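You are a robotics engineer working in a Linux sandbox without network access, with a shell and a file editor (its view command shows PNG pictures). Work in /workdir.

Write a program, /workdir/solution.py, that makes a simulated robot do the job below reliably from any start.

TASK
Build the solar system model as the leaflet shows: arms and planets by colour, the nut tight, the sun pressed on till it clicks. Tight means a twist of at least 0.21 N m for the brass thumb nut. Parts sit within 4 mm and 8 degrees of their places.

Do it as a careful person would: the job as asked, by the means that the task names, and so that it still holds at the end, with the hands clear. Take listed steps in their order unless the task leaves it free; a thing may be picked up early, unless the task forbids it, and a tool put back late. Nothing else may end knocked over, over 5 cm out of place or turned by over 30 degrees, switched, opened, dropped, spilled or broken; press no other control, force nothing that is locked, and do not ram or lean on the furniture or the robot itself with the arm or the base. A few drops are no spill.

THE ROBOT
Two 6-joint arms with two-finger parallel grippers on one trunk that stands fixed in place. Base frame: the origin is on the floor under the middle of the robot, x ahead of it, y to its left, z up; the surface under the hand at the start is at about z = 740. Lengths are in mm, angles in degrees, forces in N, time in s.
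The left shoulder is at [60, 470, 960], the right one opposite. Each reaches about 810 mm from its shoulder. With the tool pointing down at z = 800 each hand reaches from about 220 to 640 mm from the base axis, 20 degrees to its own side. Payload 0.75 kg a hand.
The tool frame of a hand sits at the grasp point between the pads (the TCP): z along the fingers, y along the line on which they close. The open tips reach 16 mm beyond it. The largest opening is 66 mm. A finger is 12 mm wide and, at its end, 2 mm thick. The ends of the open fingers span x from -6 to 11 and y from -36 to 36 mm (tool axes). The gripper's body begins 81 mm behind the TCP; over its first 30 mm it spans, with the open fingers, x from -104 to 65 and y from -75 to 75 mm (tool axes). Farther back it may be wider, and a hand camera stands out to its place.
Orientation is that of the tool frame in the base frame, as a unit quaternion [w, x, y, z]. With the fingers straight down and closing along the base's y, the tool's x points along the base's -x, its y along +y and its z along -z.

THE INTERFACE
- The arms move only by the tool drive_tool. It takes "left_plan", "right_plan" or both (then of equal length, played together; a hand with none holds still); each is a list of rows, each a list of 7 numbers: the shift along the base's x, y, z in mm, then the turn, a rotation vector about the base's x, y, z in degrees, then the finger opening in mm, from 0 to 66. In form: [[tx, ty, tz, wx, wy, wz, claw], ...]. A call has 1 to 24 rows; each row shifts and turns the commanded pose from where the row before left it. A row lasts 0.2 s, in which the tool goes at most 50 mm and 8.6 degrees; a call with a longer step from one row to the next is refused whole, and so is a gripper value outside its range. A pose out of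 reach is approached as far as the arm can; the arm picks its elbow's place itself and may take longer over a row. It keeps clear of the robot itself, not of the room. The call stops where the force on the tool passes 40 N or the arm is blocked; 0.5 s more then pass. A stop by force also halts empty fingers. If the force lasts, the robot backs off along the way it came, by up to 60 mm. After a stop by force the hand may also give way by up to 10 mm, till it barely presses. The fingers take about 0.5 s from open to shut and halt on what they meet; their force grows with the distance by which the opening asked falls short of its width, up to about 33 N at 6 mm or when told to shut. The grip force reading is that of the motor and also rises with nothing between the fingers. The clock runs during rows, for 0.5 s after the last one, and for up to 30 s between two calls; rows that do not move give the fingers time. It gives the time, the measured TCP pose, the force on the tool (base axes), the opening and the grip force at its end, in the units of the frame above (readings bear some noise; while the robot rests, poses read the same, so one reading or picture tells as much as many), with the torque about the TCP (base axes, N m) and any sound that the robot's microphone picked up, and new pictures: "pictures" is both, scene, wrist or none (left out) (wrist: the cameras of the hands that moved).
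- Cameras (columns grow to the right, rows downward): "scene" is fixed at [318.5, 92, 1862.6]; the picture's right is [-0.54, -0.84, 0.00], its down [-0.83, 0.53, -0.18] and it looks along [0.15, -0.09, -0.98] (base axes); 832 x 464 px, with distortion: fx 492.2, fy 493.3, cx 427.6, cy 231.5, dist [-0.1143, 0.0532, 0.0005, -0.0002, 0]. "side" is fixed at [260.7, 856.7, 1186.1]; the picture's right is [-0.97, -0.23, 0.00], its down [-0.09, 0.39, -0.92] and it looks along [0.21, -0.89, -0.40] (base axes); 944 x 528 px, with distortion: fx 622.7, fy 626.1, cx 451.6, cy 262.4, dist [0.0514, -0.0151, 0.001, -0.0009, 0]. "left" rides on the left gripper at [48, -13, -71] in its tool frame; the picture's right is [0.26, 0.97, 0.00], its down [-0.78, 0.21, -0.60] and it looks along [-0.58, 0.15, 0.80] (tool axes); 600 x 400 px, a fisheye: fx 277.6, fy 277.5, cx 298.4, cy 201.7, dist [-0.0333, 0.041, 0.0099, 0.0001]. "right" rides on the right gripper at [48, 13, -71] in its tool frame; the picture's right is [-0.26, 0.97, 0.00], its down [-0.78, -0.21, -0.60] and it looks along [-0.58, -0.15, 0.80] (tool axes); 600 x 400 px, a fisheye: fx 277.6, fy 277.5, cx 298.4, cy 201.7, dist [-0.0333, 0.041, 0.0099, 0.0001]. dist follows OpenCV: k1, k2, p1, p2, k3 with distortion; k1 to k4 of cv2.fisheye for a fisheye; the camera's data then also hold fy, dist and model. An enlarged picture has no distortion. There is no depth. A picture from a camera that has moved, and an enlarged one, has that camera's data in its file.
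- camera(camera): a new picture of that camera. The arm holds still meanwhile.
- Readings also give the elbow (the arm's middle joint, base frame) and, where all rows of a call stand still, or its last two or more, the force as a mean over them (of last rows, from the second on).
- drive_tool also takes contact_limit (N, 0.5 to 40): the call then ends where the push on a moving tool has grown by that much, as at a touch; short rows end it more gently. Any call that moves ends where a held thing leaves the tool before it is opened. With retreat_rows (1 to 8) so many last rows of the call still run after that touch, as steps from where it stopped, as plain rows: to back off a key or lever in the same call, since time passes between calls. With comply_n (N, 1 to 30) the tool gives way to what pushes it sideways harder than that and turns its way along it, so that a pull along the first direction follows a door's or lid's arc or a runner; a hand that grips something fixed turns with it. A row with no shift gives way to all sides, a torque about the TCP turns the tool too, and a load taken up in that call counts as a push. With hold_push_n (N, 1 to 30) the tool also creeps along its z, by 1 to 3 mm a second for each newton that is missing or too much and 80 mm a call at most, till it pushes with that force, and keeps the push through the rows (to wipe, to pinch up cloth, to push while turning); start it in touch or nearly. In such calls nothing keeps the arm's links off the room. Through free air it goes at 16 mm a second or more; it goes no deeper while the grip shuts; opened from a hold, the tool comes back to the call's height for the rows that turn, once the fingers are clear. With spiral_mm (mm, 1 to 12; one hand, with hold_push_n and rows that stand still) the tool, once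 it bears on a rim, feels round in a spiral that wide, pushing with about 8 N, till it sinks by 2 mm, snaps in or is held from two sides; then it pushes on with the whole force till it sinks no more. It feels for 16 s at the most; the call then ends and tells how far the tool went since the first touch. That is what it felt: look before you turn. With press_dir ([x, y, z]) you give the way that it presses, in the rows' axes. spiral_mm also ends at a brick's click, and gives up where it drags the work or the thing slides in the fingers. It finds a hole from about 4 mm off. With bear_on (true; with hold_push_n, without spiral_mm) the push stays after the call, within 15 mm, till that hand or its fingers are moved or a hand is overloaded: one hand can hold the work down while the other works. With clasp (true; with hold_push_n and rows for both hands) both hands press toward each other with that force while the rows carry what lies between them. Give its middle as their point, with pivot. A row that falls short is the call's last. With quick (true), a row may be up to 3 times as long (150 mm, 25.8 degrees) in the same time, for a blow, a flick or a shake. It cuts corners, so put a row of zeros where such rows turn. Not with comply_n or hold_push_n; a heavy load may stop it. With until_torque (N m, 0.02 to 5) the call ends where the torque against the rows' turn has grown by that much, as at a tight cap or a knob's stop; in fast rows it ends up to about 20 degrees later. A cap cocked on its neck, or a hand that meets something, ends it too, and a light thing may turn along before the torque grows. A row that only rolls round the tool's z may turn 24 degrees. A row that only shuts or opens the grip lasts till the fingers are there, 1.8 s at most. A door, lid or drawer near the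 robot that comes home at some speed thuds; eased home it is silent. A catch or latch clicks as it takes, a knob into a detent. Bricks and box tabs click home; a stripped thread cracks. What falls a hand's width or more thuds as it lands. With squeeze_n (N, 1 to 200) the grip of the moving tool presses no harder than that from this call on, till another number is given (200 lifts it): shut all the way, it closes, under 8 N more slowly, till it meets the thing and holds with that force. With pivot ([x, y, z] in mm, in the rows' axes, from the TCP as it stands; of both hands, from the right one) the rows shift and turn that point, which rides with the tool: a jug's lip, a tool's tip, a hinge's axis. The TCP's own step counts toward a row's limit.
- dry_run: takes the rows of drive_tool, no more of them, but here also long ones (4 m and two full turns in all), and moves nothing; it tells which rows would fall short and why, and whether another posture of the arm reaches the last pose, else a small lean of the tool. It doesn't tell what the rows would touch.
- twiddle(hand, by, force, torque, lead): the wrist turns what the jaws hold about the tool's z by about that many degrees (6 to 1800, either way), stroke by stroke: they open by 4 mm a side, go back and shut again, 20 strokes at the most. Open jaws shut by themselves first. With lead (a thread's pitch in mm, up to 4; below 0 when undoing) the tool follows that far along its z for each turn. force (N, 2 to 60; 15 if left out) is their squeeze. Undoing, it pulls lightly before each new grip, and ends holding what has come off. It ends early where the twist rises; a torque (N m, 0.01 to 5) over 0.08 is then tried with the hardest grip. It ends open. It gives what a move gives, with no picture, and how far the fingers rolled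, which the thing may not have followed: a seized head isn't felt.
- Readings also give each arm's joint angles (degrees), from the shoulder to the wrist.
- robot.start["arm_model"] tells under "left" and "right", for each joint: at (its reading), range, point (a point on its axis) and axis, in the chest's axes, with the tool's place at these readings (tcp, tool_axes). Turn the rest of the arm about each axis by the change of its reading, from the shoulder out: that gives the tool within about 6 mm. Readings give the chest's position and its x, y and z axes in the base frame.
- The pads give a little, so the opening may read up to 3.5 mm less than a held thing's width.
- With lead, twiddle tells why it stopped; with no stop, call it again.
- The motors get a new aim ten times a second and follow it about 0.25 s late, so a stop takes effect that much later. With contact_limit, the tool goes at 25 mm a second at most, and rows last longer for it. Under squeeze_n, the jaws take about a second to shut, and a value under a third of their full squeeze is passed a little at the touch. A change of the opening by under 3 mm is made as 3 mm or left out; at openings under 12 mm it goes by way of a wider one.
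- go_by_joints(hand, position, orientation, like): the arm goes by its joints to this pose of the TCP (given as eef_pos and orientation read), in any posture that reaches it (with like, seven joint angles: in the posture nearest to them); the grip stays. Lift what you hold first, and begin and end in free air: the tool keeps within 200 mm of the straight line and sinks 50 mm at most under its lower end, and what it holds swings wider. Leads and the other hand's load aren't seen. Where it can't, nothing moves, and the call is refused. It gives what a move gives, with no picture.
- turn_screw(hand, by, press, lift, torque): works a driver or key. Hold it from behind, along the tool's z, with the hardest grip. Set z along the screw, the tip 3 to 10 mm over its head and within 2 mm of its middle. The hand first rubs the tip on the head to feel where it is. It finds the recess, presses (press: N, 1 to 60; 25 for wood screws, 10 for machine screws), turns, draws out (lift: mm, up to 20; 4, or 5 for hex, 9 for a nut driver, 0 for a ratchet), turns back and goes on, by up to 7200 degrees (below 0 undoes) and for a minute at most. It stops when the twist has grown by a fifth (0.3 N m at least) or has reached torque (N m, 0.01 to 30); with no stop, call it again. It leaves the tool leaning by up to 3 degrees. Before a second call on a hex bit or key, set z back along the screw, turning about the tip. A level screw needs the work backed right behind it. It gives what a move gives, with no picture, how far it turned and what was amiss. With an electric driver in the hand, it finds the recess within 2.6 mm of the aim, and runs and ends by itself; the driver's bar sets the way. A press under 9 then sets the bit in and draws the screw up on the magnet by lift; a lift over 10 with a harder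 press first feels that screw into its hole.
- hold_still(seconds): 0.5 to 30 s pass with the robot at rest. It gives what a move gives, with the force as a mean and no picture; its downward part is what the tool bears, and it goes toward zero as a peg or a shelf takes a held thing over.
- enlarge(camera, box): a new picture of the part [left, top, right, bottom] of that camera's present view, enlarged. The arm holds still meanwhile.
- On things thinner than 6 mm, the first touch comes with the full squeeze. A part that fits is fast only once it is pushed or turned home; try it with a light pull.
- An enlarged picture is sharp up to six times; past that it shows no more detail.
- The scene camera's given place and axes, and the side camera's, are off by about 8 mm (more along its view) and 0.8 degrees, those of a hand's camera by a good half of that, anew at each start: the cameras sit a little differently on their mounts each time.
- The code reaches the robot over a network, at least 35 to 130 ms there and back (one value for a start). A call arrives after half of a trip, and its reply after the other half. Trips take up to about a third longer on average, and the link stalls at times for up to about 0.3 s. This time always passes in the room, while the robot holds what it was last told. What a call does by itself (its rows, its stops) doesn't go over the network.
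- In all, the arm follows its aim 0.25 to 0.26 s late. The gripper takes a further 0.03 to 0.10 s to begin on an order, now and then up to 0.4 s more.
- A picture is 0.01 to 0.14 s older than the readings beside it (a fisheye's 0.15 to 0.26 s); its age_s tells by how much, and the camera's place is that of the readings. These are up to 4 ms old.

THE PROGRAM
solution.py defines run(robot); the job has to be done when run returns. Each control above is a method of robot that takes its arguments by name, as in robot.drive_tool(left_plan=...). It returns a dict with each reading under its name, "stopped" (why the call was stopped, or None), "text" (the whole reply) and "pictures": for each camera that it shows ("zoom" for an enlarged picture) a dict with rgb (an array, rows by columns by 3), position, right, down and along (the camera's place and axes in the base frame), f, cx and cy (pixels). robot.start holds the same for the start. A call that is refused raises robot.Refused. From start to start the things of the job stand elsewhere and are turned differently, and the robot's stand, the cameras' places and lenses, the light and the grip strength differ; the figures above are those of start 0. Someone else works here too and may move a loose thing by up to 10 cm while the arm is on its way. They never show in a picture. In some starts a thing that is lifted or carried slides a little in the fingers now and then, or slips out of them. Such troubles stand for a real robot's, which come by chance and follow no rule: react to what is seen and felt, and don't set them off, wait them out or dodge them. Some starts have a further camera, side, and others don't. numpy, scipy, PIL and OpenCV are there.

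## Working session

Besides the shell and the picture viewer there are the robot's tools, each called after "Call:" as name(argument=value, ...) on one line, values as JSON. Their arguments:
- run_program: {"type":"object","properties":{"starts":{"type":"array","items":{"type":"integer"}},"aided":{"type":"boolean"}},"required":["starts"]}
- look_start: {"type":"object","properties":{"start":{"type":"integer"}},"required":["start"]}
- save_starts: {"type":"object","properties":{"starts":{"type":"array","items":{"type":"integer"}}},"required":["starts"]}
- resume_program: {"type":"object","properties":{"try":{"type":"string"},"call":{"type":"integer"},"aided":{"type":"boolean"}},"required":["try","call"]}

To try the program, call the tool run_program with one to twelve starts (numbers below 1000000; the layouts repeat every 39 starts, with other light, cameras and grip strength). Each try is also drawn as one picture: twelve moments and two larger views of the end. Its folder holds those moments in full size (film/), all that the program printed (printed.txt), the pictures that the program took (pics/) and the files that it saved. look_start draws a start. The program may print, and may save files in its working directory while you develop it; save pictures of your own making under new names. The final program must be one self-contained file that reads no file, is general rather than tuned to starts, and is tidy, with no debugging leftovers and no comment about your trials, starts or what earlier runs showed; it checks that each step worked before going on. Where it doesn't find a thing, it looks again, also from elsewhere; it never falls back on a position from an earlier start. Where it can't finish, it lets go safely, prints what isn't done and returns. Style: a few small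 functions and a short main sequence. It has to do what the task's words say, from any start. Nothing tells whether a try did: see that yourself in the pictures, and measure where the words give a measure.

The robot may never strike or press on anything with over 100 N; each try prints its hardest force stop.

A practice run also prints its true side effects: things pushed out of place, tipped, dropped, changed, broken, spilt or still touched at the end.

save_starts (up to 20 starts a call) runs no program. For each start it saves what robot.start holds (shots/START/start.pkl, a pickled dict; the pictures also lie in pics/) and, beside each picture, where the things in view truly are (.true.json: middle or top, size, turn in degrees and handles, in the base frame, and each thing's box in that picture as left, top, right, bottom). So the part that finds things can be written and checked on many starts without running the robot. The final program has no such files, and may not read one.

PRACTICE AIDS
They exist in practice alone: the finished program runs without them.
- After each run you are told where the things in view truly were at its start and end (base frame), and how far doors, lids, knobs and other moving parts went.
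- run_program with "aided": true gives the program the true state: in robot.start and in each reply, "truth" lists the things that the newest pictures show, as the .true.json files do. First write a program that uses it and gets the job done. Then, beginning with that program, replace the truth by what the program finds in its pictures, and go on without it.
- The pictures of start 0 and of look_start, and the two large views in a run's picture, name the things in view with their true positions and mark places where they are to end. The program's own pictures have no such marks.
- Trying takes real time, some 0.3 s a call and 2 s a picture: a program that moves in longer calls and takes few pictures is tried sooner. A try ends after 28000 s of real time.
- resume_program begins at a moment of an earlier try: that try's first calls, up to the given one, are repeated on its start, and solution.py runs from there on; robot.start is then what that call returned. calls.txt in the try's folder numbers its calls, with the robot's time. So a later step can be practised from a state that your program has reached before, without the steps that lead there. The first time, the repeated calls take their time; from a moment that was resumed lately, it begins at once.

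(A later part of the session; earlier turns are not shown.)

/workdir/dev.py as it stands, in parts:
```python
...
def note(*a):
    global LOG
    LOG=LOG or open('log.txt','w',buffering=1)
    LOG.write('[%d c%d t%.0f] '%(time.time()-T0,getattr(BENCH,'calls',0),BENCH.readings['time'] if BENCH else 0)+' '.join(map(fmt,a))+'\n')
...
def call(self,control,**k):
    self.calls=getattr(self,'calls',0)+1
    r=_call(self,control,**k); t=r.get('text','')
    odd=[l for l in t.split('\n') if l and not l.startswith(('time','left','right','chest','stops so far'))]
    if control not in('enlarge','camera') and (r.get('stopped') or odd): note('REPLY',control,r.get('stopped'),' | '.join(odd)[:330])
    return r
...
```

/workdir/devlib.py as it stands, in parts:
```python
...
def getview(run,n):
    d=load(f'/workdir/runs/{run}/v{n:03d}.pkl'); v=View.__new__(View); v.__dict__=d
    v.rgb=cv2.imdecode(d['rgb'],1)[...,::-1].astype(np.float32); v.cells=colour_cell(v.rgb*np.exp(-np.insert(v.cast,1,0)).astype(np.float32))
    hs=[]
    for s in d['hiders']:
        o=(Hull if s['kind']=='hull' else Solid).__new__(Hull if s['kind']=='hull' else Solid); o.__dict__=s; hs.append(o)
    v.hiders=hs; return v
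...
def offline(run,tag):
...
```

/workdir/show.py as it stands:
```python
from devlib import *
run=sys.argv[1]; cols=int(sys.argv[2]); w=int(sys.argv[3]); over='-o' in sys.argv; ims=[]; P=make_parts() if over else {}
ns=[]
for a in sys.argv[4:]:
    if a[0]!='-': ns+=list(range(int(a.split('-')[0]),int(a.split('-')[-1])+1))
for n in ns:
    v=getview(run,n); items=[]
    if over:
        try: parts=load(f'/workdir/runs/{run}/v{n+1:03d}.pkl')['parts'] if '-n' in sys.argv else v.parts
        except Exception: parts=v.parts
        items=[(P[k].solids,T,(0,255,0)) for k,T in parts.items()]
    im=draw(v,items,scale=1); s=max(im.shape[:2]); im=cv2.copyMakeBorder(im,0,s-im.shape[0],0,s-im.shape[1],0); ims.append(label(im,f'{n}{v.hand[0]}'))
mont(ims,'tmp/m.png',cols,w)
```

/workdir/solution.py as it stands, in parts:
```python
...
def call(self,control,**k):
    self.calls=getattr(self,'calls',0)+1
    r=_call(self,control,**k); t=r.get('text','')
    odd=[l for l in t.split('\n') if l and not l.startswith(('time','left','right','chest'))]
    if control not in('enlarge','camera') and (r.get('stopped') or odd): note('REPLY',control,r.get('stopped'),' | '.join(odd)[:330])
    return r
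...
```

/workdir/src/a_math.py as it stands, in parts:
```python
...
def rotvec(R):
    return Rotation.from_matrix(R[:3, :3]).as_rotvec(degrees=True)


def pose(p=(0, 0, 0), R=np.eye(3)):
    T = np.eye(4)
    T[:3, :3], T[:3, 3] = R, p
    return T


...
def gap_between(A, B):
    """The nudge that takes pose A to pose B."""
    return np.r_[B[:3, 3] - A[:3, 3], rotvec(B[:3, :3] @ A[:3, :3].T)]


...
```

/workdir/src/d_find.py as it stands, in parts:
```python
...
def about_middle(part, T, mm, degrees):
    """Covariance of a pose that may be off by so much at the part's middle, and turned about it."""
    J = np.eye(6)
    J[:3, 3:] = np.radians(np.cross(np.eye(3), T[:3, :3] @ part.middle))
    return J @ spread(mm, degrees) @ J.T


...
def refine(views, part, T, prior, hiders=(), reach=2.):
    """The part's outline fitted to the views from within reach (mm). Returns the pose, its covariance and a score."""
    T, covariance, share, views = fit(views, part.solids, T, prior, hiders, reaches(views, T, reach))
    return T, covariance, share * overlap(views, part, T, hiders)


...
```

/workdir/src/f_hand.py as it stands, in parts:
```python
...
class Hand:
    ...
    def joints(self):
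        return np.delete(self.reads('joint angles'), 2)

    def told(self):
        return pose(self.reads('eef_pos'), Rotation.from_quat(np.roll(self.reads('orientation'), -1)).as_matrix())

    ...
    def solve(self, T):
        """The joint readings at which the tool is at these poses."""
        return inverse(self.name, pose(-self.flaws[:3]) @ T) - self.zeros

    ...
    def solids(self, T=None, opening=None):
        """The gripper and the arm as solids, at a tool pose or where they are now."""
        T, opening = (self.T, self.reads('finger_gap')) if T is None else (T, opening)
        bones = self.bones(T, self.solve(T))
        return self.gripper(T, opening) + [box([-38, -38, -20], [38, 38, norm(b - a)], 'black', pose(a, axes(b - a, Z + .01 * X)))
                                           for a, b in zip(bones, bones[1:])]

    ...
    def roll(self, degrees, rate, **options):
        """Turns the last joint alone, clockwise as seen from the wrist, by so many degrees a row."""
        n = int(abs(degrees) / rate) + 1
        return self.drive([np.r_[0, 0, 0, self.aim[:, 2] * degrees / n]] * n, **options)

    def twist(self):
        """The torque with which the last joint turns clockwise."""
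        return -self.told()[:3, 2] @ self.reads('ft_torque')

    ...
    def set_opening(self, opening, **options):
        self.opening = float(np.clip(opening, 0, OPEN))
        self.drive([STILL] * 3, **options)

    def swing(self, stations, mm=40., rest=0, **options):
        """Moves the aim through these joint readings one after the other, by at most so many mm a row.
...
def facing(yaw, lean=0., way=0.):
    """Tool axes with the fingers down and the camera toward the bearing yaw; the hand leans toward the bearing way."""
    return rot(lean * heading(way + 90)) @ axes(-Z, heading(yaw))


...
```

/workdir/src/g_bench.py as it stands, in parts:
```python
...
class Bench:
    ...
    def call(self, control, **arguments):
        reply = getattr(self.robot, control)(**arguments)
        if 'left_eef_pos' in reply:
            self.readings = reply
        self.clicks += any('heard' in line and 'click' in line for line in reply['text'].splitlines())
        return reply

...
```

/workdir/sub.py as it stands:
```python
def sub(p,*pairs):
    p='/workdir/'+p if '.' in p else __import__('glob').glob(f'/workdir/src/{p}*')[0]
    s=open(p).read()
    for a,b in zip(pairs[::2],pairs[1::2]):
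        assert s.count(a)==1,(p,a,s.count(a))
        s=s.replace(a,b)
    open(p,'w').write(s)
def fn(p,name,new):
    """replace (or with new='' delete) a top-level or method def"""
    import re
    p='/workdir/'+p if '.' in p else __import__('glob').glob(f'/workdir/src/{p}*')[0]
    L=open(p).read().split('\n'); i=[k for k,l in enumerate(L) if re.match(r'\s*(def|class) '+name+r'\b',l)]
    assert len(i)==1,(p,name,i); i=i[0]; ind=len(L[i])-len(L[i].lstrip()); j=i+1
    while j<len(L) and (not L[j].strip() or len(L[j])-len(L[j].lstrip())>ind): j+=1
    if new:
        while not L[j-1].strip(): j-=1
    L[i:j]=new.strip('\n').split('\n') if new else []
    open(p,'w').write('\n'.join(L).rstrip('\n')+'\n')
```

```bash
cd /workdir; ./py - <<'E'
from sub import *
sub('dev.py',"not l.startswith(('time','left','right','chest'))","not l.startswith(('time','left','right','chest','stops so far'))")
sub('lg',r'"\] pic |',r'"\] pic |None stops so far|')
E
W=150 N=500 ./lg 030 "close in|gap |entry|hover" | awk '$1<1890' 
```

```text
1338 REPLY drive_tool None stops so far: 1, the hardest at 40 N
1339 REPLY drive_tool None stops so far: 1, the hardest at 40 N
1341 REPLY drive_tool None stops so far: 1, the hardest at 40 N
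1342 REPLY drive_tool None stops so far: 1, the hardest at 40 N
1342 grip [-0.2 -4.7 4.8] 26.00
1349 REPLY drive_tool None stops so far: 1, the hardest at 40 N
1354 REPLY drive_tool None stops so far: 1, the hardest at 40 N
1360 REPLY drive_tool None stops so far: 1, the hardest at 40 N
1361 REPLY drive_tool None stops so far: 1, the hardest at 40 N
1361 stroke 147.70 0.08
1362 REPLY drive_tool None stops so far: 1, the hardest at 40 N
1366 REPLY drive_tool None stops so far: 1, the hardest at 40 N
1367 REPLY drive_tool None stops so far: 1, the hardest at 40 N
1367 grip [-4.7 -0.6 4.8] 26.40
1375 REPLY drive_tool stopped in row 22 (right hand): the torque grew by the amount asked; the commanded pose is now the measured one stops so far: 1,
1375 stroke -64.00 -0.12
1377 REPLY drive_tool None stops so far: 1, the hardest at 40 N
1378 REPLY drive_tool None stops so far: 1, the hardest at 40 N
1380 REPLY drive_tool None stops so far: 1, the hardest at 40 N
1380 grip [-8.4 -3 8.3] 27.20
1381 REPLY drive_tool None stops so far: 1, the hardest at 40 N
1382 REPLY drive_tool None stops so far: 1, the hardest at 40 N
1383 REPLY drive_tool None stops so far: 1, the hardest at 40 N
1384 REPLY drive_tool None stops so far: 1, the hardest at 40 N
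1385 REPLY drive_tool None stops so far: 1, the hardest at 40 N
1386 REPLY drive_tool None stops so far: 1, the hardest at 40 N
1387 REPLY drive_tool None stops so far: 1, the hardest at 40 N
1388 REPLY drive_tool None stops so far: 1, the hardest at 40 N
1389 REPLY drive_tool None stops so far: 1, the hardest at 40 N
1390 REPLY drive_tool None stops so far: 1, the hardest at 40 N
1391 REPLY drive_tool None stops so far: 1, the hardest at 40 N
1392 REPLY drive_tool None stops so far: 1, the hardest at 40 N
1393 REPLY drive_tool None stops so far: 1, the hardest at 40 N
1394 REPLY drive_tool None stops so far: 1, the hardest at 40 N
1395 REPLY drive_tool None stops so far: 1, the hardest at 40 N
1396 REPLY drive_tool None stops so far: 1, the hardest at 40 N
1397 REPLY drive_tool None stops so far: 1, the hardest at 40 N
1398 REPLY drive_tool None stops so far: 1, the hardest at 40 N
1399 REPLY drive_tool None stops so far: 1, the hardest at 40 N
1400 REPLY drive_tool None stops so far: 1, the hardest at 40 N
1401 REPLY drive_tool None stops so far: 1, the hardest at 40 N
1402 REPLY drive_tool None stops so far: 1, the hardest at 40 N
1403 REPLY drive_tool None stops so far: 1, the hardest at 40 N
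1404 REPLY drive_tool None stops so far: 1, the hardest at 40 N
1406 REPLY drive_tool None stops so far: 1, the hardest at 40 N
1406 twists [0 0.3 9.7 6.6 9.1 9.4 13.4 21.8 19.4 23.8 24.3 21.4 16.9 20.9 28.9 22 27.6 25.1 27.1 31.5 35.9] 25 [-7.4 -2.9 -2.9]
1406 REPLY drive_tool None stops so far: 1, the hardest at 40 N
1408 REPLY drive_tool None stops so far: 1, the hardest at 40 N
1409 REPLY drive_tool None stops so far: 1, the hardest at 40 N
1410 REPLY drive_tool None stops so far: 1, the hardest at 40 N
1411 REPLY drive_tool None stops so far: 1, the hardest at 40 N
1413 REPLY drive_tool None stops so far: 1, the hardest at 40 N
1413 STATE tight
1416 REPLY drive_tool None stops so far: 1, the hardest at 40 N
1416 locate base 0.58 [-8 -2.9 0 0 0 -20.1]
1420 REPLY drive_tool None stops so far: 1, the hardest at 40 N
1426 REPLY drive_tool None stops so far: 1, the hardest at 40 N
1427 REPLY drive_tool None stops so far: 1, the hardest at 40 N
1427 locate sun 2 0.53 [-1 0 0.4 -32 -51.9 45.9]
1427 PLAN sun 617 2.41 (right c1.6 p[0 0 0.] w56 lean31 o66.0) (right c1.0 p[0 0 0.] w56 lean29 o66)
1439 REPLY drive_tool None stops so far: 1, the hardest at 40 N
1444 REPLY drive_tool None stops so far: 1, the hardest at 40 N
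1446 REPLY drive_tool None stops so far: 1, the hardest at 40 N
1448 REPLY drive_tool None stops so far: 1, the hardest at 40 N
1449 REPLY drive_tool None stops so far: 1, the hardest at 40 N
1450 REPLY drive_tool None stops so far: 1, the hardest at 40 N
1450 last look 0.55 0.82 [0.5 0 -0.4 -5.3 0.4 -3.7]
1452 REPLY drive_tool None stops so far: 1, the hardest at 40 N
1453 REPLY drive_tool None stops so far: 1, the hardest at 40 N
1454 REPLY drive_tool None stops so far: 1, the hardest at 40 N
1455 REPLY drive_tool None stops so far: 1, the hardest at 40 N
1456 REPLY drive_tool None stops so far: 1, the hardest at 40 N
1457 REPLY drive_tool None stops so far: 1, the hardest at 40 N
1458 REPLY drive_tool None stops so far: 1, the hardest at 40 N
1460 REPLY drive_tool None stops so far: 1, the hardest at 40 N
1461 REPLY drive_tool None stops so far: 1, the hardest at 40 N
1462 REPLY drive_tool None stops so far: 1, the hardest at 40 N
1464 REPLY drive_tool None stops so far: 1, the hardest at 40 N
1464 STATE sun_picked
1464 ONWARD (right c1.0 p[0 0 0.] w56 lean29 o66)
1472 REPLY drive_tool None stops so far: 1, the hardest at 40 N
1474 REPLY drive_tool None stops so far: 1, the hardest at 40 N
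1475 REPLY drive_tool None stops so far: 1, the hardest at 40 N
1476 REPLY drive_tool None stops so far: 1, the hardest at 40 N
1477 REPLY drive_tool None stops so far: 1, the hardest at 40 N
1483 REPLY drive_tool None stops so far: 1, the hardest at 40 N
1484 REPLY drive_tool None stops so far: 1, the hardest at 40 N
1484 measure 0.60 [0.1 0 -0.2 0 -0.1 0.2] 0.32 [-0.2 0.6 -1.2 -2.4 -4.1 -0.1]
1485 REPLY drive_tool None stops so far: 1, the hardest at 40 N
1486 REPLY drive_tool None stops so far: 1, the hardest at 40 N
1488 REPLY drive_tool None stops so far: 1, the hardest at 40 N
1488 REPLY drive_tool None stops so far: 1, the hardest at 40 N
1490 REPLY drive_tool None stops so far: 1, the hardest at 40 N
1490 hover 1.92 [1.8 0.6 -3.5 -0.5 -0.1 0 ]
1491 REPLY drive_tool None stops so far: 1, the hardest at 40 N
1494 REPLY drive_tool None stops so far: 1, the hardest at 40 N
1494 pushed 2.69 [1.8 -1.7 -19.3 -1.2 -0.4 0 ]
1495 REPLY drive_tool None stops so far: 1, the hardest at 40 N
1497 REPLY drive_tool None stops so far: 1, the hardest at 40 N
1497 measure 0.68 [0.3 0 -0.2 0 -0.2 -0.2] 0.30 [0.2 0.3 0.3 -0.8 -0.1 0 ]
1498 REPLY drive_tool None stops so far: 1, the hardest at 40 N
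1498 hover 0.76 [0.8 -0.9 -3.1 0.4 0.3 0 ]
1500 REPLY drive_tool None stops so far: 1, the hardest at 40 N
1502 REPLY drive_tool None stops so far: 1, the hardest at 40 N
1502 pushed 2.36 [-0.1 -2.1 -19.6 -0.4 0.6 0 ]
1504 REPLY drive_tool None stops so far: 1, the hardest at 40 N
1506 REPLY drive_tool None stops so far: 1, the hardest at 40 N
1506 measure 0.71 [0 0 -0.4 0.1 -0.1 0.1] 0.30 [0.2 -0.1 -0.1 -0.9 -0.3 0 ]
1507 REPLY drive_tool None stops so far: 1, the hardest at 40 N
1508 REPLY drive_tool None stops so far: 1, the hardest at 40 N
1509 REPLY drive_tool None stops so far: 1, the hardest at 40 N
1510 REPLY drive_tool None stops so far: 1, the hardest at 40 N
1511 REPLY drive_tool None stops so far: 1, the hardest at 40 N
1511 hover 0.81 [1 -1.5 -2.3 2.1 1.2 0 ]
1513 REPLY drive_tool None stops so far: 1, the hardest at 40 N
1515 REPLY drive_tool None stops so far: 1, the hardest at 40 N
1515 pushed 2.29 [0.4 -3.2 -19.7 1.4 1.5 0 ]
1517 REPLY drive_tool None stops so far: 1, the hardest at 40 N
1518 REPLY drive_tool None stops so far: 1, the hardest at 40 N
1518 measure 0.71 [-0.1 0.1 -0.6 0.1 -0.1 0 ] 0.30 [0.2 0.1 -0.3 -0.6 0 0 ]
1520 REPLY drive_tool None stops so far: 1, the hardest at 40 N
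1521 REPLY drive_tool None stops so far: 1, the hardest at 40 N
1522 REPLY drive_tool None stops so far: 1, the hardest at 40 N
1522 hover 0.88 [0.9 -1.8 -3.2 2.6 0.9 0 ]
1524 REPLY drive_tool None stops so far: 1, the hardest at 40 N
1526 REPLY drive_tool None stops so far: 1, the hardest at 40 N
1526 pushed 2.40 [-1.5 -4.9 -19.6 1.6 1.5 0 ]
1528 REPLY drive_tool None stops so far: 1, the hardest at 40 N
1529 REPLY drive_tool None stops so far: 1, the hardest at 40 N
1529 measure 0.69 [-0.1 -0.1 -0.5 0 -0.2 0 ] 0.32 [-0.5 -0.3 0.2 -0.2 0 0 ]
1531 REPLY drive_tool None stops so far: 1, the hardest at 40 N
1532 REPLY drive_tool None stops so far: 1, the hardest at 40 N
1533 REPLY drive_tool None stops so far: 1, the hardest at 40 N
1533 hover 0.90 [0.1 -1.9 -4.1 2.1 -0.3 0 ]
1535 REPLY drive_tool None stops so far: 1, the hardest at 40 N
1537 REPLY drive_tool None stops so far: 1, the hardest at 40 N
1537 pushed 2.13 [-1.2 -2.9 -19.9 1.5 -0.5 0 ]
1539 REPLY drive_tool None stops so far: 1, the hardest at 40 N
1540 REPLY drive_tool None stops so far: 1, the hardest at 40 N
1540 measure 0.70 [-0.1 0.1 -0.4 0.1 -0.1 0 ] 0.28 [0 0.3 0 -0.6 -0.1 0 ]
1542 REPLY drive_tool None stops so far: 1, the hardest at 40 N
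1543 REPLY drive_tool None stops so far: 1, the hardest at 40 N
1544 REPLY drive_tool None stops so far: 1, the hardest at 40 N
1545 REPLY drive_tool None stops so far: 1, the hardest at 40 N
1545 hover 0.85 [-0.4 -1.6 -3.7 2.3 -0.3 0 ]
1547 REPLY drive_tool None stops so far: 1, the hardest at 40 N
1549 REPLY drive_tool None stops so far: 1, the hardest at 40 N
1549 pushed 12.23 [-0.3 -3.1 -9.8 1.5 -0.1 0 ]
1551 REPLY drive_tool None stops so far: 1, the hardest at 40 N
1551 press 10 7.59 [349.7 -4.4 884.5] [0.3 -3.2 13.5]
1554 REPLY drive_tool None stops so far: 1, the hardest at 40 N
1554 press 15 7.56 [350 -4.3 884.5] [-2.2 -7.4 16.3]
1556 REPLY drive_tool None stops so far: 1, the hardest at 40 N
1556 press 20 7.45 [350.5 -3.8 884.4] [-3 -7.1 20.9]
1558 REPLY drive_tool None stops so far: 1, the hardest at 40 N
1558 press 25 2.21 [350.2 -1.5 879.1] [-4.1 -7.5 19.5]
1561 REPLY drive_tool None stops so far: 1, the hardest at 40 N
1561 press 30 -39.07 [346.1 5.4 837.9] [-0.5 1.9 17.1]
1563 REPLY drive_tool None stops so far: 1, the hardest at 40 N
1565 REPLY drive_tool None stops so far: 1, the hardest at 40 N
1566 REPLY drive_tool None stops so far: 1, the hardest at 40 N
1567 REPLY drive_tool None stops so far: 1, the hardest at 40 N
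1568 REPLY drive_tool None stops so far: 1, the hardest at 40 N
1568 CHECK sun 0.12 [0.8 0.2 2.6 -0.5 1.2 0 ] [0.2 -0.3 -0.6 0 -0.1 0.2]
1568 STATE sun
1575 REPLY drive_tool None stops so far: 1, the hardest at 40 N
1577 REPLY drive_tool None stops so far: 1, the hardest at 40 N
1583 REPLY drive_tool None stops so far: 1, the hardest at 40 N
1583 locate earth 2 0.31 [-0.4 -0.3 -0.2 -0.2 -75.8 -162.7]
1589 REPLY drive_tool None stops so far: 1, the hardest at 40 N
1589 locate earth 3 0.30 [-0.4 0 0 62.5 -54.6 -66.6]
1589 PLAN earth 616 1.86 (right c1.0 p[0 0 0.] w25.0 lean4 o43.0) (right c1.1 p[0 0 0.] w25.0 lean23 o35.0)
1602 REPLY drive_tool None stops so far: 1, the hardest at 40 N
1607 REPLY drive_tool None stops so far: 1, the hardest at 40 N
1610 REPLY drive_tool None stops so far: 1, the hardest at 40 N
1612 REPLY drive_tool None stops so far: 1, the hardest at 40 N
1612 last look 0.23 0.66 [0.5 0.4 -0.1 -1.5 0.2 -0.8]
1613 REPLY drive_tool None stops so far: 1, the hardest at 40 N
1614 REPLY drive_tool None stops so far: 1, the hardest at 40 N
1616 REPLY drive_tool None stops so far: 1, the hardest at 40 N
1617 REPLY drive_tool None stops so far: 1, the hardest at 40 N
1618 REPLY drive_tool None stops so far: 1, the hardest at 40 N
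1620 REPLY drive_tool None stops so far: 1, the hardest at 40 N
1620 STATE earth_picked
1620 ONWARD (right c1.1 p[0 0 0.] w25.0 lean23 o35.0)
1629 REPLY drive_tool None stops so far: 1, the hardest at 40 N
1632 REPLY drive_tool None stops so far: 1, the hardest at 40 N
1633 REPLY drive_tool None stops so far: 1, the hardest at 40 N
1634 REPLY drive_tool None stops so far: 1, the hardest at 40 N
1635 REPLY drive_tool None stops so far: 1, the hardest at 40 N
1641 REPLY drive_tool None stops so far: 1, the hardest at 40 N
1642 REPLY drive_tool None stops so far: 1, the hardest at 40 N
1642 measure 0.67 [0.3 0.4 -0.7 -0.2 0.2 -0.5] 0.22 [0.5 0.8 -1.1 2.3 -7.9 -0.2]
1643 REPLY drive_tool None stops so far: 1, the hardest at 40 N
1644 REPLY drive_tool None stops so far: 1, the hardest at 40 N
1645 REPLY drive_tool None stops so far: 1, the hardest at 40 N
1646 REPLY drive_tool None stops so far: 1, the hardest at 40 N
1647 REPLY drive_tool None stops so far: 1, the hardest at 40 N
1647 hover 2.38 [-1.3 -1.6 -5.1 -0.5 0 0 ]
1649 REPLY drive_tool None stops so far: 1, the hardest at 40 N
1651 REPLY drive_tool None stops so far: 1, the hardest at 40 N
1651 pushed 15.94 [-4 -4.3 1.9 -1.2 0.6 0 ]
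1653 REPLY drive_tool None stops so far: 1, the hardest at 40 N
1654 REPLY drive_tool None stops so far: 1, the hardest at 40 N
1655 REPLY drive_tool None stops so far: 1, the hardest at 40 N
1656 REPLY drive_tool None stops so far: 1, the hardest at 40 N
1656 CHECK earth 0.01 [0.1 -1 0.1 -1 -0.4 0 ] [-0.3 -0.3 -0.7 -0.2 0.3 -0.8]
1656 STATE earth
1662 REPLY drive_tool None stops so far: 1, the hardest at 40 N
1668 REPLY drive_tool None stops so far: 1, the hardest at 40 N
1671 REPLY drive_tool None stops so far: 1, the hardest at 40 N
1671 locate venus 2 0.23 [-0.3 -0.1 -0.6 -22.3 7.6 96.2]
1675 REPLY drive_tool None stops so far: 1, the hardest at 40 N
1675 locate venus 3 0.28 [0.3 0.3 0.1 21.2 -1.7 -70.3]
1675 PLAN venus 610 2.75 (right c1.0 p[0 0 0.] w24 lean17 o42) (right c2.1 p[0 0 0.] w24 lean17 o34)
1688 REPLY drive_tool None stops so far: 1, the hardest at 40 N
1692 REPLY drive_tool None stops so far: 1, the hardest at 40 N
1693 REPLY drive_tool None stops so far: 1, the hardest at 40 N
1695 REPLY drive_tool None stops so far: 1, the hardest at 40 N
1695 last look 0.28 0.63 [-0.2 0 0 0.4 -0.7 0 ]
1696 REPLY drive_tool None stops so far: 1, the hardest at 40 N
1697 REPLY drive_tool None stops so far: 1, the hardest at 40 N
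1698 REPLY drive_tool None stops so far: 1, the hardest at 40 N
1699 REPLY drive_tool None stops so far: 1, the hardest at 40 N
1700 REPLY drive_tool None stops so far: 1, the hardest at 40 N
1702 REPLY drive_tool None stops so far: 1, the hardest at 40 N
1703 REPLY drive_tool None stops so far: 1, the hardest at 40 N
1705 REPLY drive_tool None stops so far: 1, the hardest at 40 N
1705 STATE venus_picked
1705 ONWARD (right c1.9 p[0 0 0.] w24 lean17 o34)
1713 REPLY drive_tool None stops so far: 1, the hardest at 40 N
1714 REPLY drive_tool None stops so far: 1, the hardest at 40 N
1715 REPLY drive_tool None stops so far: 1, the hardest at 40 N
1716 REPLY drive_tool None stops so far: 1, the hardest at 40 N
1722 REPLY drive_tool None stops so far: 1, the hardest at 40 N
1724 REPLY drive_tool None stops so far: 1, the hardest at 40 N
1724 measure 0.60 [0.4 -0.1 -0.2 0 0 0.3] 0.14 [0.3 -0.3 -0.9 0.4 1.6 0 ]
1725 REPLY drive_tool None stops so far: 1, the hardest at 40 N
1726 REPLY drive_tool None stops so far: 1, the hardest at 40 N
1727 REPLY drive_tool None stops so far: 1, the hardest at 40 N
1728 REPLY drive_tool None stops so far: 1, the hardest at 40 N
1729 REPLY drive_tool None stops so far: 1, the hardest at 40 N
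1729 hover 0.86 [0.2 0.4 -0.7 -0.2 0.2 0 ]
1731 REPLY drive_tool None stops so far: 1, the hardest at 40 N
1733 REPLY drive_tool None stops so far: 1, the hardest at 40 N
1733 pushed 14.80 [-0.9 -0.1 0.8 -0.8 0.8 0 ]
1734 REPLY drive_tool None stops so far: 1, the hardest at 40 N
1736 REPLY drive_tool None stops so far: 1, the hardest at 40 N
1737 REPLY drive_tool None stops so far: 1, the hardest at 40 N
1738 REPLY drive_tool None stops so far: 1, the hardest at 40 N
1738 CHECK venus 0.32 [-0.3 0 0.6 0.2 -0.4 0 ] [0.4 -0.4 -0.4 0 0 0.5]
1738 STATE venus
1743 REPLY drive_tool None stops so far: 1, the hardest at 40 N
1749 REPLY drive_tool None stops so far: 1, the hardest at 40 N
1750 REPLY drive_tool None stops so far: 1, the hardest at 40 N
1750 locate mercury 2 0.05 [51.2 10.3 17.5 11.7 18.6 -144.5]
1756 REPLY drive_tool None stops so far: 1, the hardest at 40 N
1756 locate mercury 3 0.00 [36.5 32.2 -1.7 11.7 -53.5 84.5]
1762 REPLY drive_tool None stops so far: 1, the hardest at 40 N
1762 locate mercury 4 0.20 [44.6 21.2 -8.8 -138.7 -92.6 -21.8]
1762 TROUBLE no hand can bring the mercury to its place
1798 REPLY drive_tool None stops so far: 1, the hardest at 40 N
1799 REPLY drive_tool None stops so far: 1, the hardest at 40 N
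1805 REPLY drive_tool None stops so far: 1, the hardest at 40 N
1806 REPLY drive_tool None stops so far: 1, the hardest at 40 N
1806 locate mercury 2 0.18 [26.5 63.3 -7.3 -39 -131.1 -98.2]
1811 REPLY drive_tool None stops so far: 1, the hardest at 40 N
1811 locate mercury 3 0.18 [32 48.9 12.4 28.4 29.5 -76.7]
1818 REPLY drive_tool None stops so far: 1, the hardest at 40 N
1820 REPLY drive_tool None stops so far: 1, the hardest at 40 N
1820 locate mercury 4 0.15 [32 48.9 12.6 38 80.4 -133.5]
1820 TROUBLE the mercury is not where it was
1822 REPLY drive_tool None stops so far: 1, the hardest at 40 N
1823 REPLY drive_tool None stops so far: 1, the hardest at 40 N
1827 REPLY drive_tool None stops so far: 1, the hardest at 40 N
1833 REPLY drive_tool None stops so far: 1, the hardest at 40 N
1835 REPLY drive_tool None stops so far: 1, the hardest at 40 N
1835 locate mercury 2 0.00 [-5.9 68.6 -7.1 24.8 20.2 48 ]
1841 REPLY drive_tool None stops so far: 1, the hardest at 40 N
1841 locate mercury 3 0.00 [30.8 31.2 0.1 -32.3 8.9 -144.9]
1845 REPLY drive_tool None stops so far: 1, the hardest at 40 N
1845 locate mercury 4 0.00 [30.5 30.7 2.2 -25 -38.2 50.2]
1845 TROUBLE the mercury is not where it was
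1848 REPLY drive_tool None stops so far: 1, the hardest at 40 N
1848 REPLY drive_tool None stops so far: 1, the hardest at 40 N
1851 REPLY drive_tool None stops so far: 1, the hardest at 40 N
1857 REPLY drive_tool None stops so far: 1, the hardest at 40 N
1857 locate mercury 2 0.09 [55.9 17.8 13.6 -23.6 -40.4 127 ]
1864 REPLY drive_tool None stops so far: 1, the hardest at 40 N
1867 REPLY drive_tool None stops so far: 1, the hardest at 40 N
1867 locate mercury 3 0.05 [52.7 18.4 7.6 -59.8 -36 62 ]
1871 REPLY drive_tool None stops so far: 1, the hardest at 40 N
1871 locate mercury 4 0.06 [53.8 15.2 21.5 -38.5 115.4 64 ]
1871 TROUBLE the mercury is not where it was
1875 REPLY drive_tool None stops so far: 1, the hardest at 40 N
1881 REPLY drive_tool None stops so far: 1, the hardest at 40 N
1882 REPLY drive_tool None stops so far: 1, the hardest at 40 N
1882 locate mercury 2 0.25 [51.4 25.2 -7.1 -161.1 -24.8 -35.9]
1888 REPLY drive_tool None stops so far: 1, the hardest at 40 N
1888 locate mercury 3 0.38 [0 -8.5 5.4 68.3 -144.2 2.2]
1888 TROUBLE no hand can bring the mercury to its placeTraceback (most recent call last):
  File "<stdin>", line 3, in <module>
  File "/workdir/sub.py", line 2, in sub
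    p='/workdir/'+p if '.' in p else __import__('glob').glob(f'/workdir/src/{p}*')[0]
                                     ~~~~~~~~~~~~~~~~~~~~~~~~~~~~~~~~~~~~~~~~~~~~~^^^
IndexError: list index out of range
```

View /workdir/runs/030_start0/film.png

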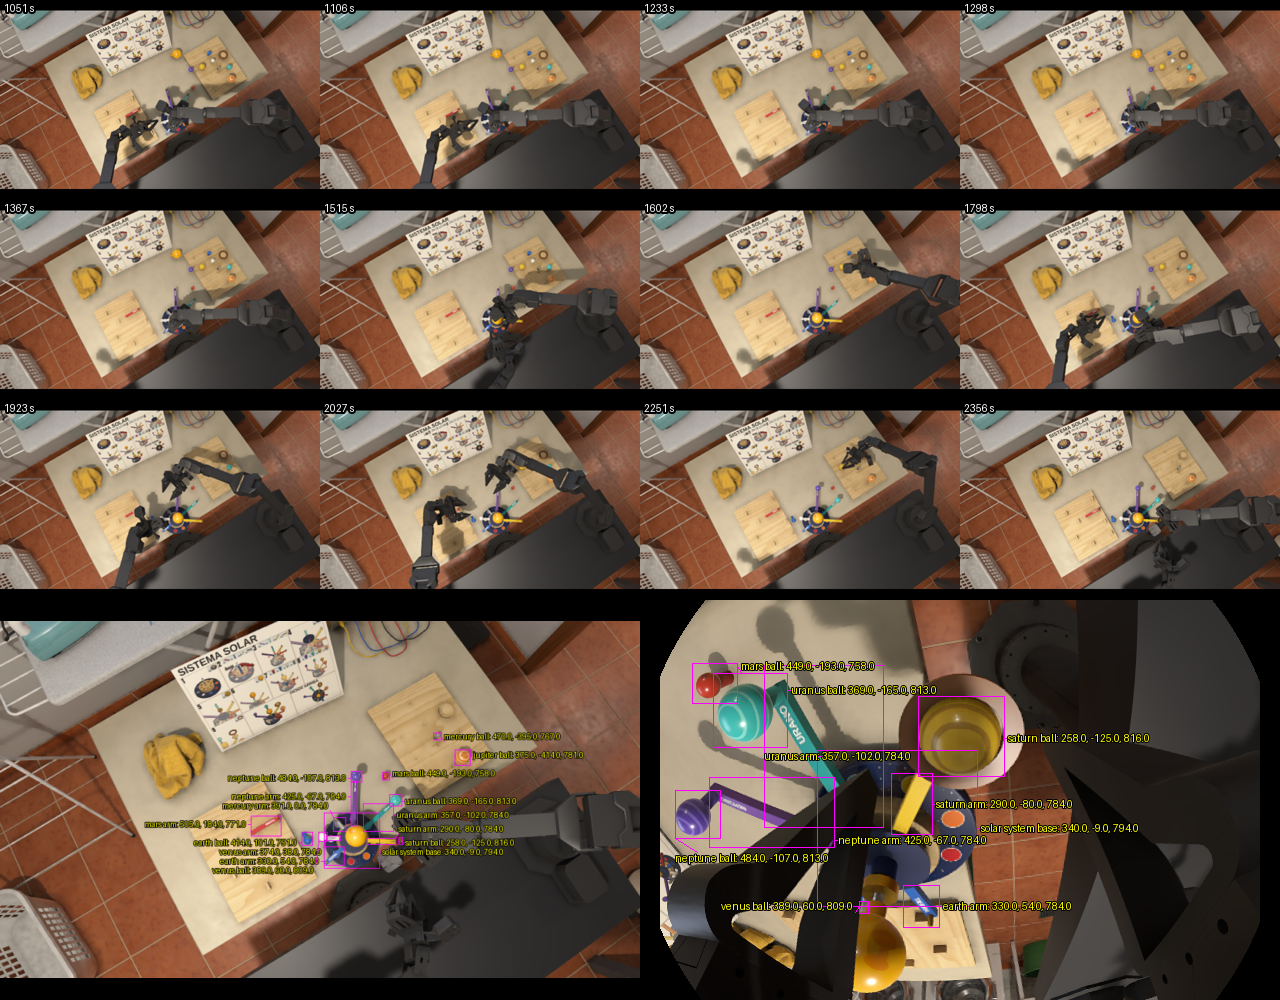

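```bash
cd /workdir; sed -i 's/"\\] pic |/"\\] pic |None stops so far|/' lg; cat lg | tail -1 | cut -c1-80; grep -c "stops so far" dev.py; W=150 N=500 ./lg 030 "close in|gap " | awk '$1<1345'; grep -i heard runs/030_start0/log.txt | cut -c1-200; grep -n " pic " runs/030_start0/log.txt | awk '{print $3,$5}' | tr -d ']' | tr '\n' ' '
```

```text
grep -Ev "\] pic |None stops so far|^ +[~^]+$|^    |in run$|in experiment$${2:+|
1
1058 REPLY drive_tool stopped in row 3 (right hand): the force on the tool changed by as much as was asked; the commanded pose now lies on the row's l
1059 measure 0.63 [-0.1 0.4 0.3 0.1 0.1 -0.1] 0.12 [-0.1 -0.5 -2.3 -4 2.2 0.2]
1062 hover 0.89 [-0.4 0.8 -2.7 0.2 0.3 0 ]
1063 entry [-0.9 0.6 3.5 -0.2 0.6 0 ]
1067 pushed 11.78 [-1.6 -0.3 -24.2 -0.3 0.8 0 ]
1070 measure 0.62 [-0.2 -0.4 -0.3 0.1 0.1 0 ] 0.38 [-1.6 -0.4 -3 3.7 -2.3 0 ]
1075 hover 0.70 [-0.4 0.6 -2.6 -0.3 -0.1 0 ]
1077 entry [-2 -1.4 0.6 -1 0.5 0 ]
1081 pushed 0.65 [-2 -1.5 -35.3 -1.1 0.5 0 ]
1084 measure 0.76 [0.1 -0.1 -0.6 0 0.1 0 ] 0.44 [-0.8 -0.5 0.3 -2.4 3.6 0.1]
1087 hover 0.73 [-0.2 0.4 -1.3 0 -0.2 0 ]
1089 entry [-1.8 1.2 0.1 0 0.4 0 ]
1100 REPLY drive_tool stopped in row 3 (right hand): it sank and bears again, or is held from two sides; the commanded pose is now the measured one th
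1104 pushed 29.11 [-0.4 -0.3 -6.9 -1.2 1.9 0 ]
1109 CHECK nut 0.22 [-0.3 0 5.8 0.2 -0.6 0 ] [0 0.1 -0.8 -0.1 0.1 0.3]
1109 STATE nut
1135 grip [1.5 1.4 29.8] 28.20
1156 stroke 150.80 0.09
1162 grip [1.6 1.8 29 ] 28.00
1185 stroke 149.70 0.11
1191 grip [0.5 1.8 29.3] 28.20
1212 stroke 150.60 0.06
1219 grip [-0.4 1.8 28.3] 28.00
1241 stroke 150.10 0.06
1247 grip [-0.1 2.9 28.6] 28.00
1269 stroke 150.90 0.07
1275 grip [1.3 1.8 29.3] 28.00
1297 stroke 149.80 0.06
1303 grip [1.1 1.2 30.6] 7.20
1303 TROUBLE the fingers have lost the nut
1308 REPLY drive_tool stopped in row 2 (right hand): the force on the tool passed its limit at 40 N (the readings are from after the stop); the comman
1322 TROUBLE the right fingers met something
1342 grip [-0.2 -4.7 4.8] 26.00
t1059 0 t1059 1 t1070 2 t1070 3 t1084 4 t1084 5 t1109 6 t1109 7 t1416 8 t1420 9 t1427 10 t1450 11 t1484 12 t1484 13 t1497 14 t1497 15 t1506 16 t1506 17 t1518 18 t1518 19 t1529 20 t1529 21 t1540 22 t1540 23 t1568 24 t1568 25 t1577 26 t1583 27 t1589 28 t1612 29 t1642 30 t1642 31 t1656 32 t1656 33 t1662 34 t1671 35 t1675 36 t1695 37 t1724 38 t1724 39 t1738 40 t1738 41 t1743 42 t1750 43 t1756 44 t1762 45 t1799 46 t1806 47 t1811 48 t1820 49 t1827 50 t1835 51 t1841 52 t1845 53 t1851 54 t1857 55 t1867 56 t1871 57 t1875 58 t1882 59 t1888 60 t1926 61 t1931 62 t1965 63 t1969 64 t1977 65 t2014 66 t2020 67 t2028 68 t2032 69 t2067 70 t2073 71 t2094 72 t2118 73 t2118 74 t2128 75 t2128 76 t2133 77 t2139 78 t2164 79 t2187 80 t2187 81 t2200 82 t2200 83 t2211 84 t2211 85 t2215 86 t2220 87 t2228 88 t2232 89 t2250 90 t2272 91 t2272 92 t2286 93 t2286 94 t2291 95 t2296 96 t2316 97 t2345 98 t2345 99 t2356 100 t2356 101 
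```

```bash
cd /workdir; W=250 N=500 ./lg 030 | awk '$1>1108 && $1<1136 || $1>1300 && $1<1343' | cut -c1-200; ./py show.py 030_start0 4 380 6 7 12 13 22 23 24 25 -o -n
```

```text
1109 CHECK nut 0.22 [-0.3 0 5.8 0.2 -0.6 0 ] [0 0.1 -0.8 -0.1 0.1 0.3]
1109 STATE nut
1126 close in [-0.2 0.7 3.2 -0.2 0.1 0 ]
1135 grip [1.5 1.4 29.8] 28.20
1303 grip [1.1 1.2 30.6] 7.20
1303 TROUBLE the fingers have lost the nut
1308 REPLY drive_tool stopped in row 2 (right hand): the force on the tool passed its limit at 40 N (the readings are from after the stop); the commanded pose is now the measured one stops so far: 1, 
1322 close in [3.2 4.7 7.1 1.1 -0.3 -0.1]
1322 TROUBLE the right fingers met something
1334 close in [1.5 2.3 3.4 0.4 -0.1 -0.1]
1342 grip [-0.2 -4.7 4.8] 26.00
```

View /workdir/tmp/m.png

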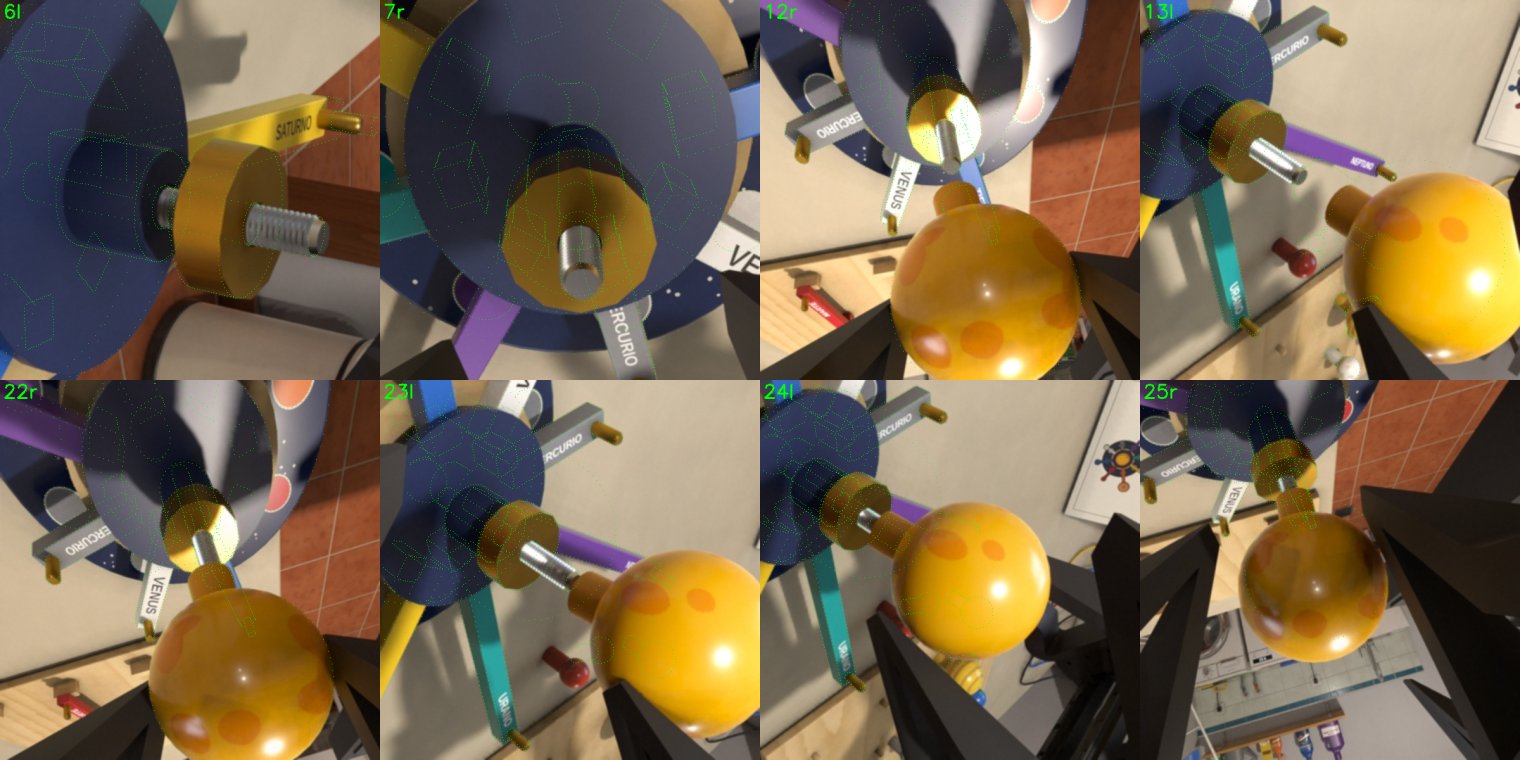

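```bash
cd /workdir; cat > tmp/t.py <<'E'
from devlib import *
b=offline('030_start0','sun'); p=b.parts['sun']; vs=[getview('030_start0',n) for n in (24,25)]
for dz in (4,7,10):
    T=pose(dz*Z)@p.goal
    T,_,s=refine(vs,p,T,about_middle(p,T,3,3),b.solids(p),3.); print(dz,s,gap_between(p.goal,T))
E
./py tmp/t.py; ls tmp | head -80; ls pics | head; ls runs/001*/pics | head -30
```

```text
CAL.pkl
a.png
b.png
cal.pkl
cast.py
e.py
lab.py
ls.py
m.png
m1.png
m2.png
play.py
rect.py
sc0.png
sc12.png
sc18.png
sc24.png
sc30.png
sc36.png
sc6.png
sd0.png
sd12.png
sd18.png
sd24.png
sd30.png
sd36.png
sd6.png
survey22.pkl
survey27.pkl
survey3.pkl
survey5.pkl
sw.py
t.py
trk.pyTraceback (most recent call last):
  File "/workdir/tmp/t.py", line 2, in <module>
    b=offline('030_start0','sun'); p=b.parts['sun']; vs=[getview('030_start0',n) for n in (24,25)]
  File "/workdir/devlib.py", line 28, in offline
    r=R(); d=load(f'/workdir/runs/{run}/state_{tag}.pkl'); r.start={'time':0}; b=Bench(r)
                                                                                 ~~~~~^^^
  File "/workdir/src/g_bench.py", line 12, in __init__
    self.hands = [Hand(self, name) for name in SIDE]
                  ~~~~^^^^^^^^^^^^
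  File "/workdir/src/f_hand.py", line 51, in __init__
    self.aim = self.told()[:3, :3]
               ~~~~~~~~~^^
  File "/workdir/src/f_hand.py", line 71, in told
    return pose(self.reads('eef_pos'), Rotation.from_quat(np.roll(self.reads('orientation'), -1)).as_matrix())
                ~~~~~~~~~~^^^^^^^^^^^
  File "/workdir/src/f_hand.py", line 65, in reads
    return self.bench.readings[self.name + '_' + what]
           ~~~~~~~~~~~~~~~~~~~^^^^^^^^^^^^^^^^^^^^^^^^
KeyError: 'left_eef_pos'
ls: cannot access 'runs/001*/pics': No such file or directory
```

```bash
cd /workdir; sed -i "s/r.start={'time':0}; b=Bench(r)/r.start={'time':0,**{h+k:v for h in SIDE for k,v in (('_eef_pos',Z),('_orientation',[1,0,0,0]))}}; b=Bench(r)/" devlib.py; ./py tmp/t.py; ls runs; for d in runs/00[1-4]*; do ls $d | head -8 | tr '\n' ' '; echo; done
```

```text
4 0.3843677587978037 [ 3.39 -1.26  6.78  0.97  5.54  0.  ]
7 0.37776165426998076 [ 3.38 -1.23  6.84  0.82  5.62  0.01]
10 0.38686957268441163 [ 3.33 -1.16  6.93  0.44  5.63  0.04]
003_start0
004_start0
005_start0
006_start1
006_start34
006_start6
006_start8
007_start8
008_start22
008_start27
008_start3
008_start5
009_start0
010_start0
010_start3
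011_start0
012_start0
013_start0
014_start0
015_start0
016_start0
017_start0
018_start0
019_start0
020_start0
021_start0
022_start0
023_start0
024_start0
025_start0
026_start0
027_start0
028_start0
029_start0
030_start0
calls.txt film film.png pics printed.txt solution.py z_arms_zoom.png z_balls_zoom.png 
calls.txt film film.png p000.pkl p000.png p001.pkl p001.png p002.pkl 
```

```bash
cd /workdir; ls runs/003_start0/pics runs/004_start0 | tr '\n' ' ' | cut -c1-900; cat > x7.py <<'E'
def experiment(b):
    L,R=b.hands; h=R
    h.swing([h.solve(pose([360,-10,900],facing(180)))],rest=3)
    for d,r in ((150,4),(-300,23),(300,4),(-300,23),(300,8),(-150,23)):
        for k in range(2):
            h.roll(d/2,r); note(d,h.told()[:3,3],h.joints(),h.twist(),rotvec(h.aim@h.told()[:3,:3].T))
    h.set_opening(0); note(h.told()[:3,3],h.joints()); h.set_opening(44); note(h.told()[:3,3],h.joints())
    for d,r in ((150,8),(-300,8),(150,8)):
        h.roll(d,r); note(d,h.told()[:3,3],h.joints(),h.twist())
    h.swing([h.solve(pose([400,-10,1000],facing(180,50,180)))],rest=3)
    v=b.call('enlarge',camera='right',box=[150,20,450,260]); cv2.imwrite('leaf.png',v['pictures']['zoom']['rgb'][...,::-1])
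E
./mk x7.py
```

```text
runs/003_start0/pics: 000_left.json 000_left.png 000_right.json 000_right.png 000_scene.json 000_scene.png 000_side.json 000_side.png 001_zoom.json 001_zoom.png 002_zoom.json 002_zoom.png 003_zoom.json 003_zoom.png 004_zoom.json 004_zoom.png 005_zoom.json 005_zoom.png 006_zoom.json 006_zoom.png 007_zoom.json 007_zoom.png 008_zoom.json 008_zoom.png 009_zoom.json 009_zoom.png 010_zoom.json 010_zoom.png 011_zoom.json 011_zoom.png  runs/004_start0: calls.txt film film.png p000.pkl p000.png p001.pkl p001.png p002.pkl p002.png p003.pkl p003.png p004.pkl p004.png p005.pkl p005.png p006.pkl p006.png p007.pkl p007.png p008.pkl p008.png p009.pkl p009.png pics printed.txt solution.py 
```

Call:
run_program(starts=[0])

```text
start 0: the program ran to its end; ended at 68 s after 22 calls; force stops 0; side effects: none; picture: runs/031_start0/film.png
truly, at the start (base frame, mm): solar system base middle [408.0, -4.0, 794.0], turned -12.0 degrees; mercury arm middle [385.0, 331.0, 757.0], turned 60.0 degrees; venus arm middle [600.0, 331.0, 757.0], turned 154.0 degrees; earth arm middle [323.0, 190.0, 757.0], turned 147.0 degrees; mars arm middle [507.0, 186.0, 771.0], turned -91.0 degrees; jupiter arm middle [489.0, 384.0, 758.0], turned -72.0 degrees; saturn arm middle [338.0, 341.0, 757.0], turned 114.0 degrees; uranus arm middle [584.0, 209.0, 771.0], turned -91.0 degrees; neptune arm middle [475.0, 147.0, 757.0], turned 147.0 degrees; mercury ball middle [470.0, -395.0, 767.0], turned 96.0 degrees; venus ball middle [526.0, -388.0, 770.0], turned -40.0 degrees; earth ball middle [578.0, -396.0, 771.0], turned 106.0 degrees; mars ball middle [449.0, -193.0, 758.0], turned 93.0 degrees; jupiter ball middle [375.0, -414.0, 781.0], turned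 78.0 degrees; saturn ball middle [526.0, -305.0, 777.0], turned 160.0 degrees; uranus ball middle [440.0, -449.0, 774.0], turned -6.0 degrees
truly, at the end (base frame, mm): solar system base middle [489.0, -64.0, 794.0], turned -14.0 degrees; mercury arm middle [385.0, 331.0, 757.0], turned 60.0 degrees; venus arm middle [600.0, 331.0, 757.0], turned 154.0 degrees; earth arm middle [323.0, 190.0, 757.0], turned 147.0 degrees; mars arm middle [507.0, 186.0, 771.0], turned -91.0 degrees; jupiter arm middle [489.0, 384.0, 758.0], turned -72.0 degrees; saturn arm middle [338.0, 341.0, 757.0], turned 114.0 degrees; uranus arm middle [584.0, 209.0, 771.0], turned -91.0 degrees; neptune arm middle [475.0, 147.0, 757.0], turned 147.0 degrees; mercury ball middle [470.0, -395.0, 767.0], turned 96.0 degrees; venus ball middle [526.0, -388.0, 770.0], turned -40.0 degrees; earth ball middle [578.0, -396.0, 771.0], turned 106.0 degrees; mars ball middle [449.0, -193.0, 758.0], turned 93.0 degrees; jupiter ball middle [375.0, -414.0, 781.0], turned 78.0 degrees; saturn ball middle [526.0, -305.0, 777.0], turned 160.0 degrees; uranus ball middle [440.0, -449.0, 774.0], turned -6.0 degrees
```

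```bash
cd /workdir; ./lg
```

```text
runs/031_start0
9 150 [357.4 -10.7 892.2] [57.4 44.8 52.7 -0.9 83.6 132.4] 0.05 [1.5 0.1 -0.1]
12 150 [357.5 -10.2 892.6] [57.4 45.3 51.7 -0.8 84.6 174.5] 0.14 [1.8 -0.6 -33.1]
14 -300 [356.5 -10.8 881.6] [57.1 45.3 53.9 0 82.2 25.3] 0.02 [0.8 -1 -31.7]
16 REPLY drive_tool stopped in row 7 (right hand): the arm was blocked (hand on the other arm); the commanded pose is now the measured one stopped in row 7 (right hand): the arm was blocked (hand on the other arm); the commanded p
16 -300 [360.3 -11.3 889.8] [56.7 46 51 0.2 85 -95.3] 1.18 [0 0 0.]
18 REPLY drive_tool stopped in row 6 (right hand): the arm was blocked (hand on the other arm); the commanded pose is now the measured one stopped in row 6 (right hand): the arm was blocked (hand on the other arm); the commanded p
18 300 [362.2 -14 889.6] [56.5 45.8 51.3 -0.1 84.9 -81.4] -0.00 [0 0 0.]
27 300 [360 -13.3 892.2] [57.1 47.6 47.5 -1.2 89 68.6] 0.01 [2.3 -0.1 -0.6]
29 -300 [359.8 -13.7 879.6] [56.6 47.1 50.9 0.2 85.3 -81.5] -0.02 [0.8 -0.9 -0.2]
31 -300 [360.2 -12.5 892.2] [56.4 47.7 47.3 1.1 88.8 -175.3] 0.01 [2.8 0.4 56.3]
35 300 [359.6 -15.4 880.1] [56.9 47.1 50.9 -0.7 85.8 -25 ] 0.01 [2.7 2.3 55.9]
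40 300 [359.6 -12.2 891.4] [56.9 48.4 46.2 -0.1 89.9 124.8] 0.04 [3.6 1.5 55.9]
41 -150 [361.1 -12.7 885.9] [57.1 48.4 47.3 -1.2 88.6 51.1] -0.01 [3.4 2.8 56.7]
42 -150 [359.8 -13.7 879.5] [57.1 47.3 50.6 -1.2 85.6 -24.1] 0.04 [2.6 2.9 56.5]
44 [358.8 -13.3 879.5] [57.1 47.2 50.6 -0.9 85.6 -24.3]
46 [358.8 -13.2 879.8] [57.1 47.2 50.6 -0.9 85.6 -24.3]
50 150 [358.9 -12.7 892.4] [56.8 48.2 46.4 0 90 124.7] 0.03
59 -300 [359.5 -12.9 892.4] [56.4 47.5 47.8 0.9 88.7 -175 ] 0.00
63 150 [360.7 -14.7 883.4] [56.8 46.8 50.8 -0.6 85.7 -24.8] 0.01
```

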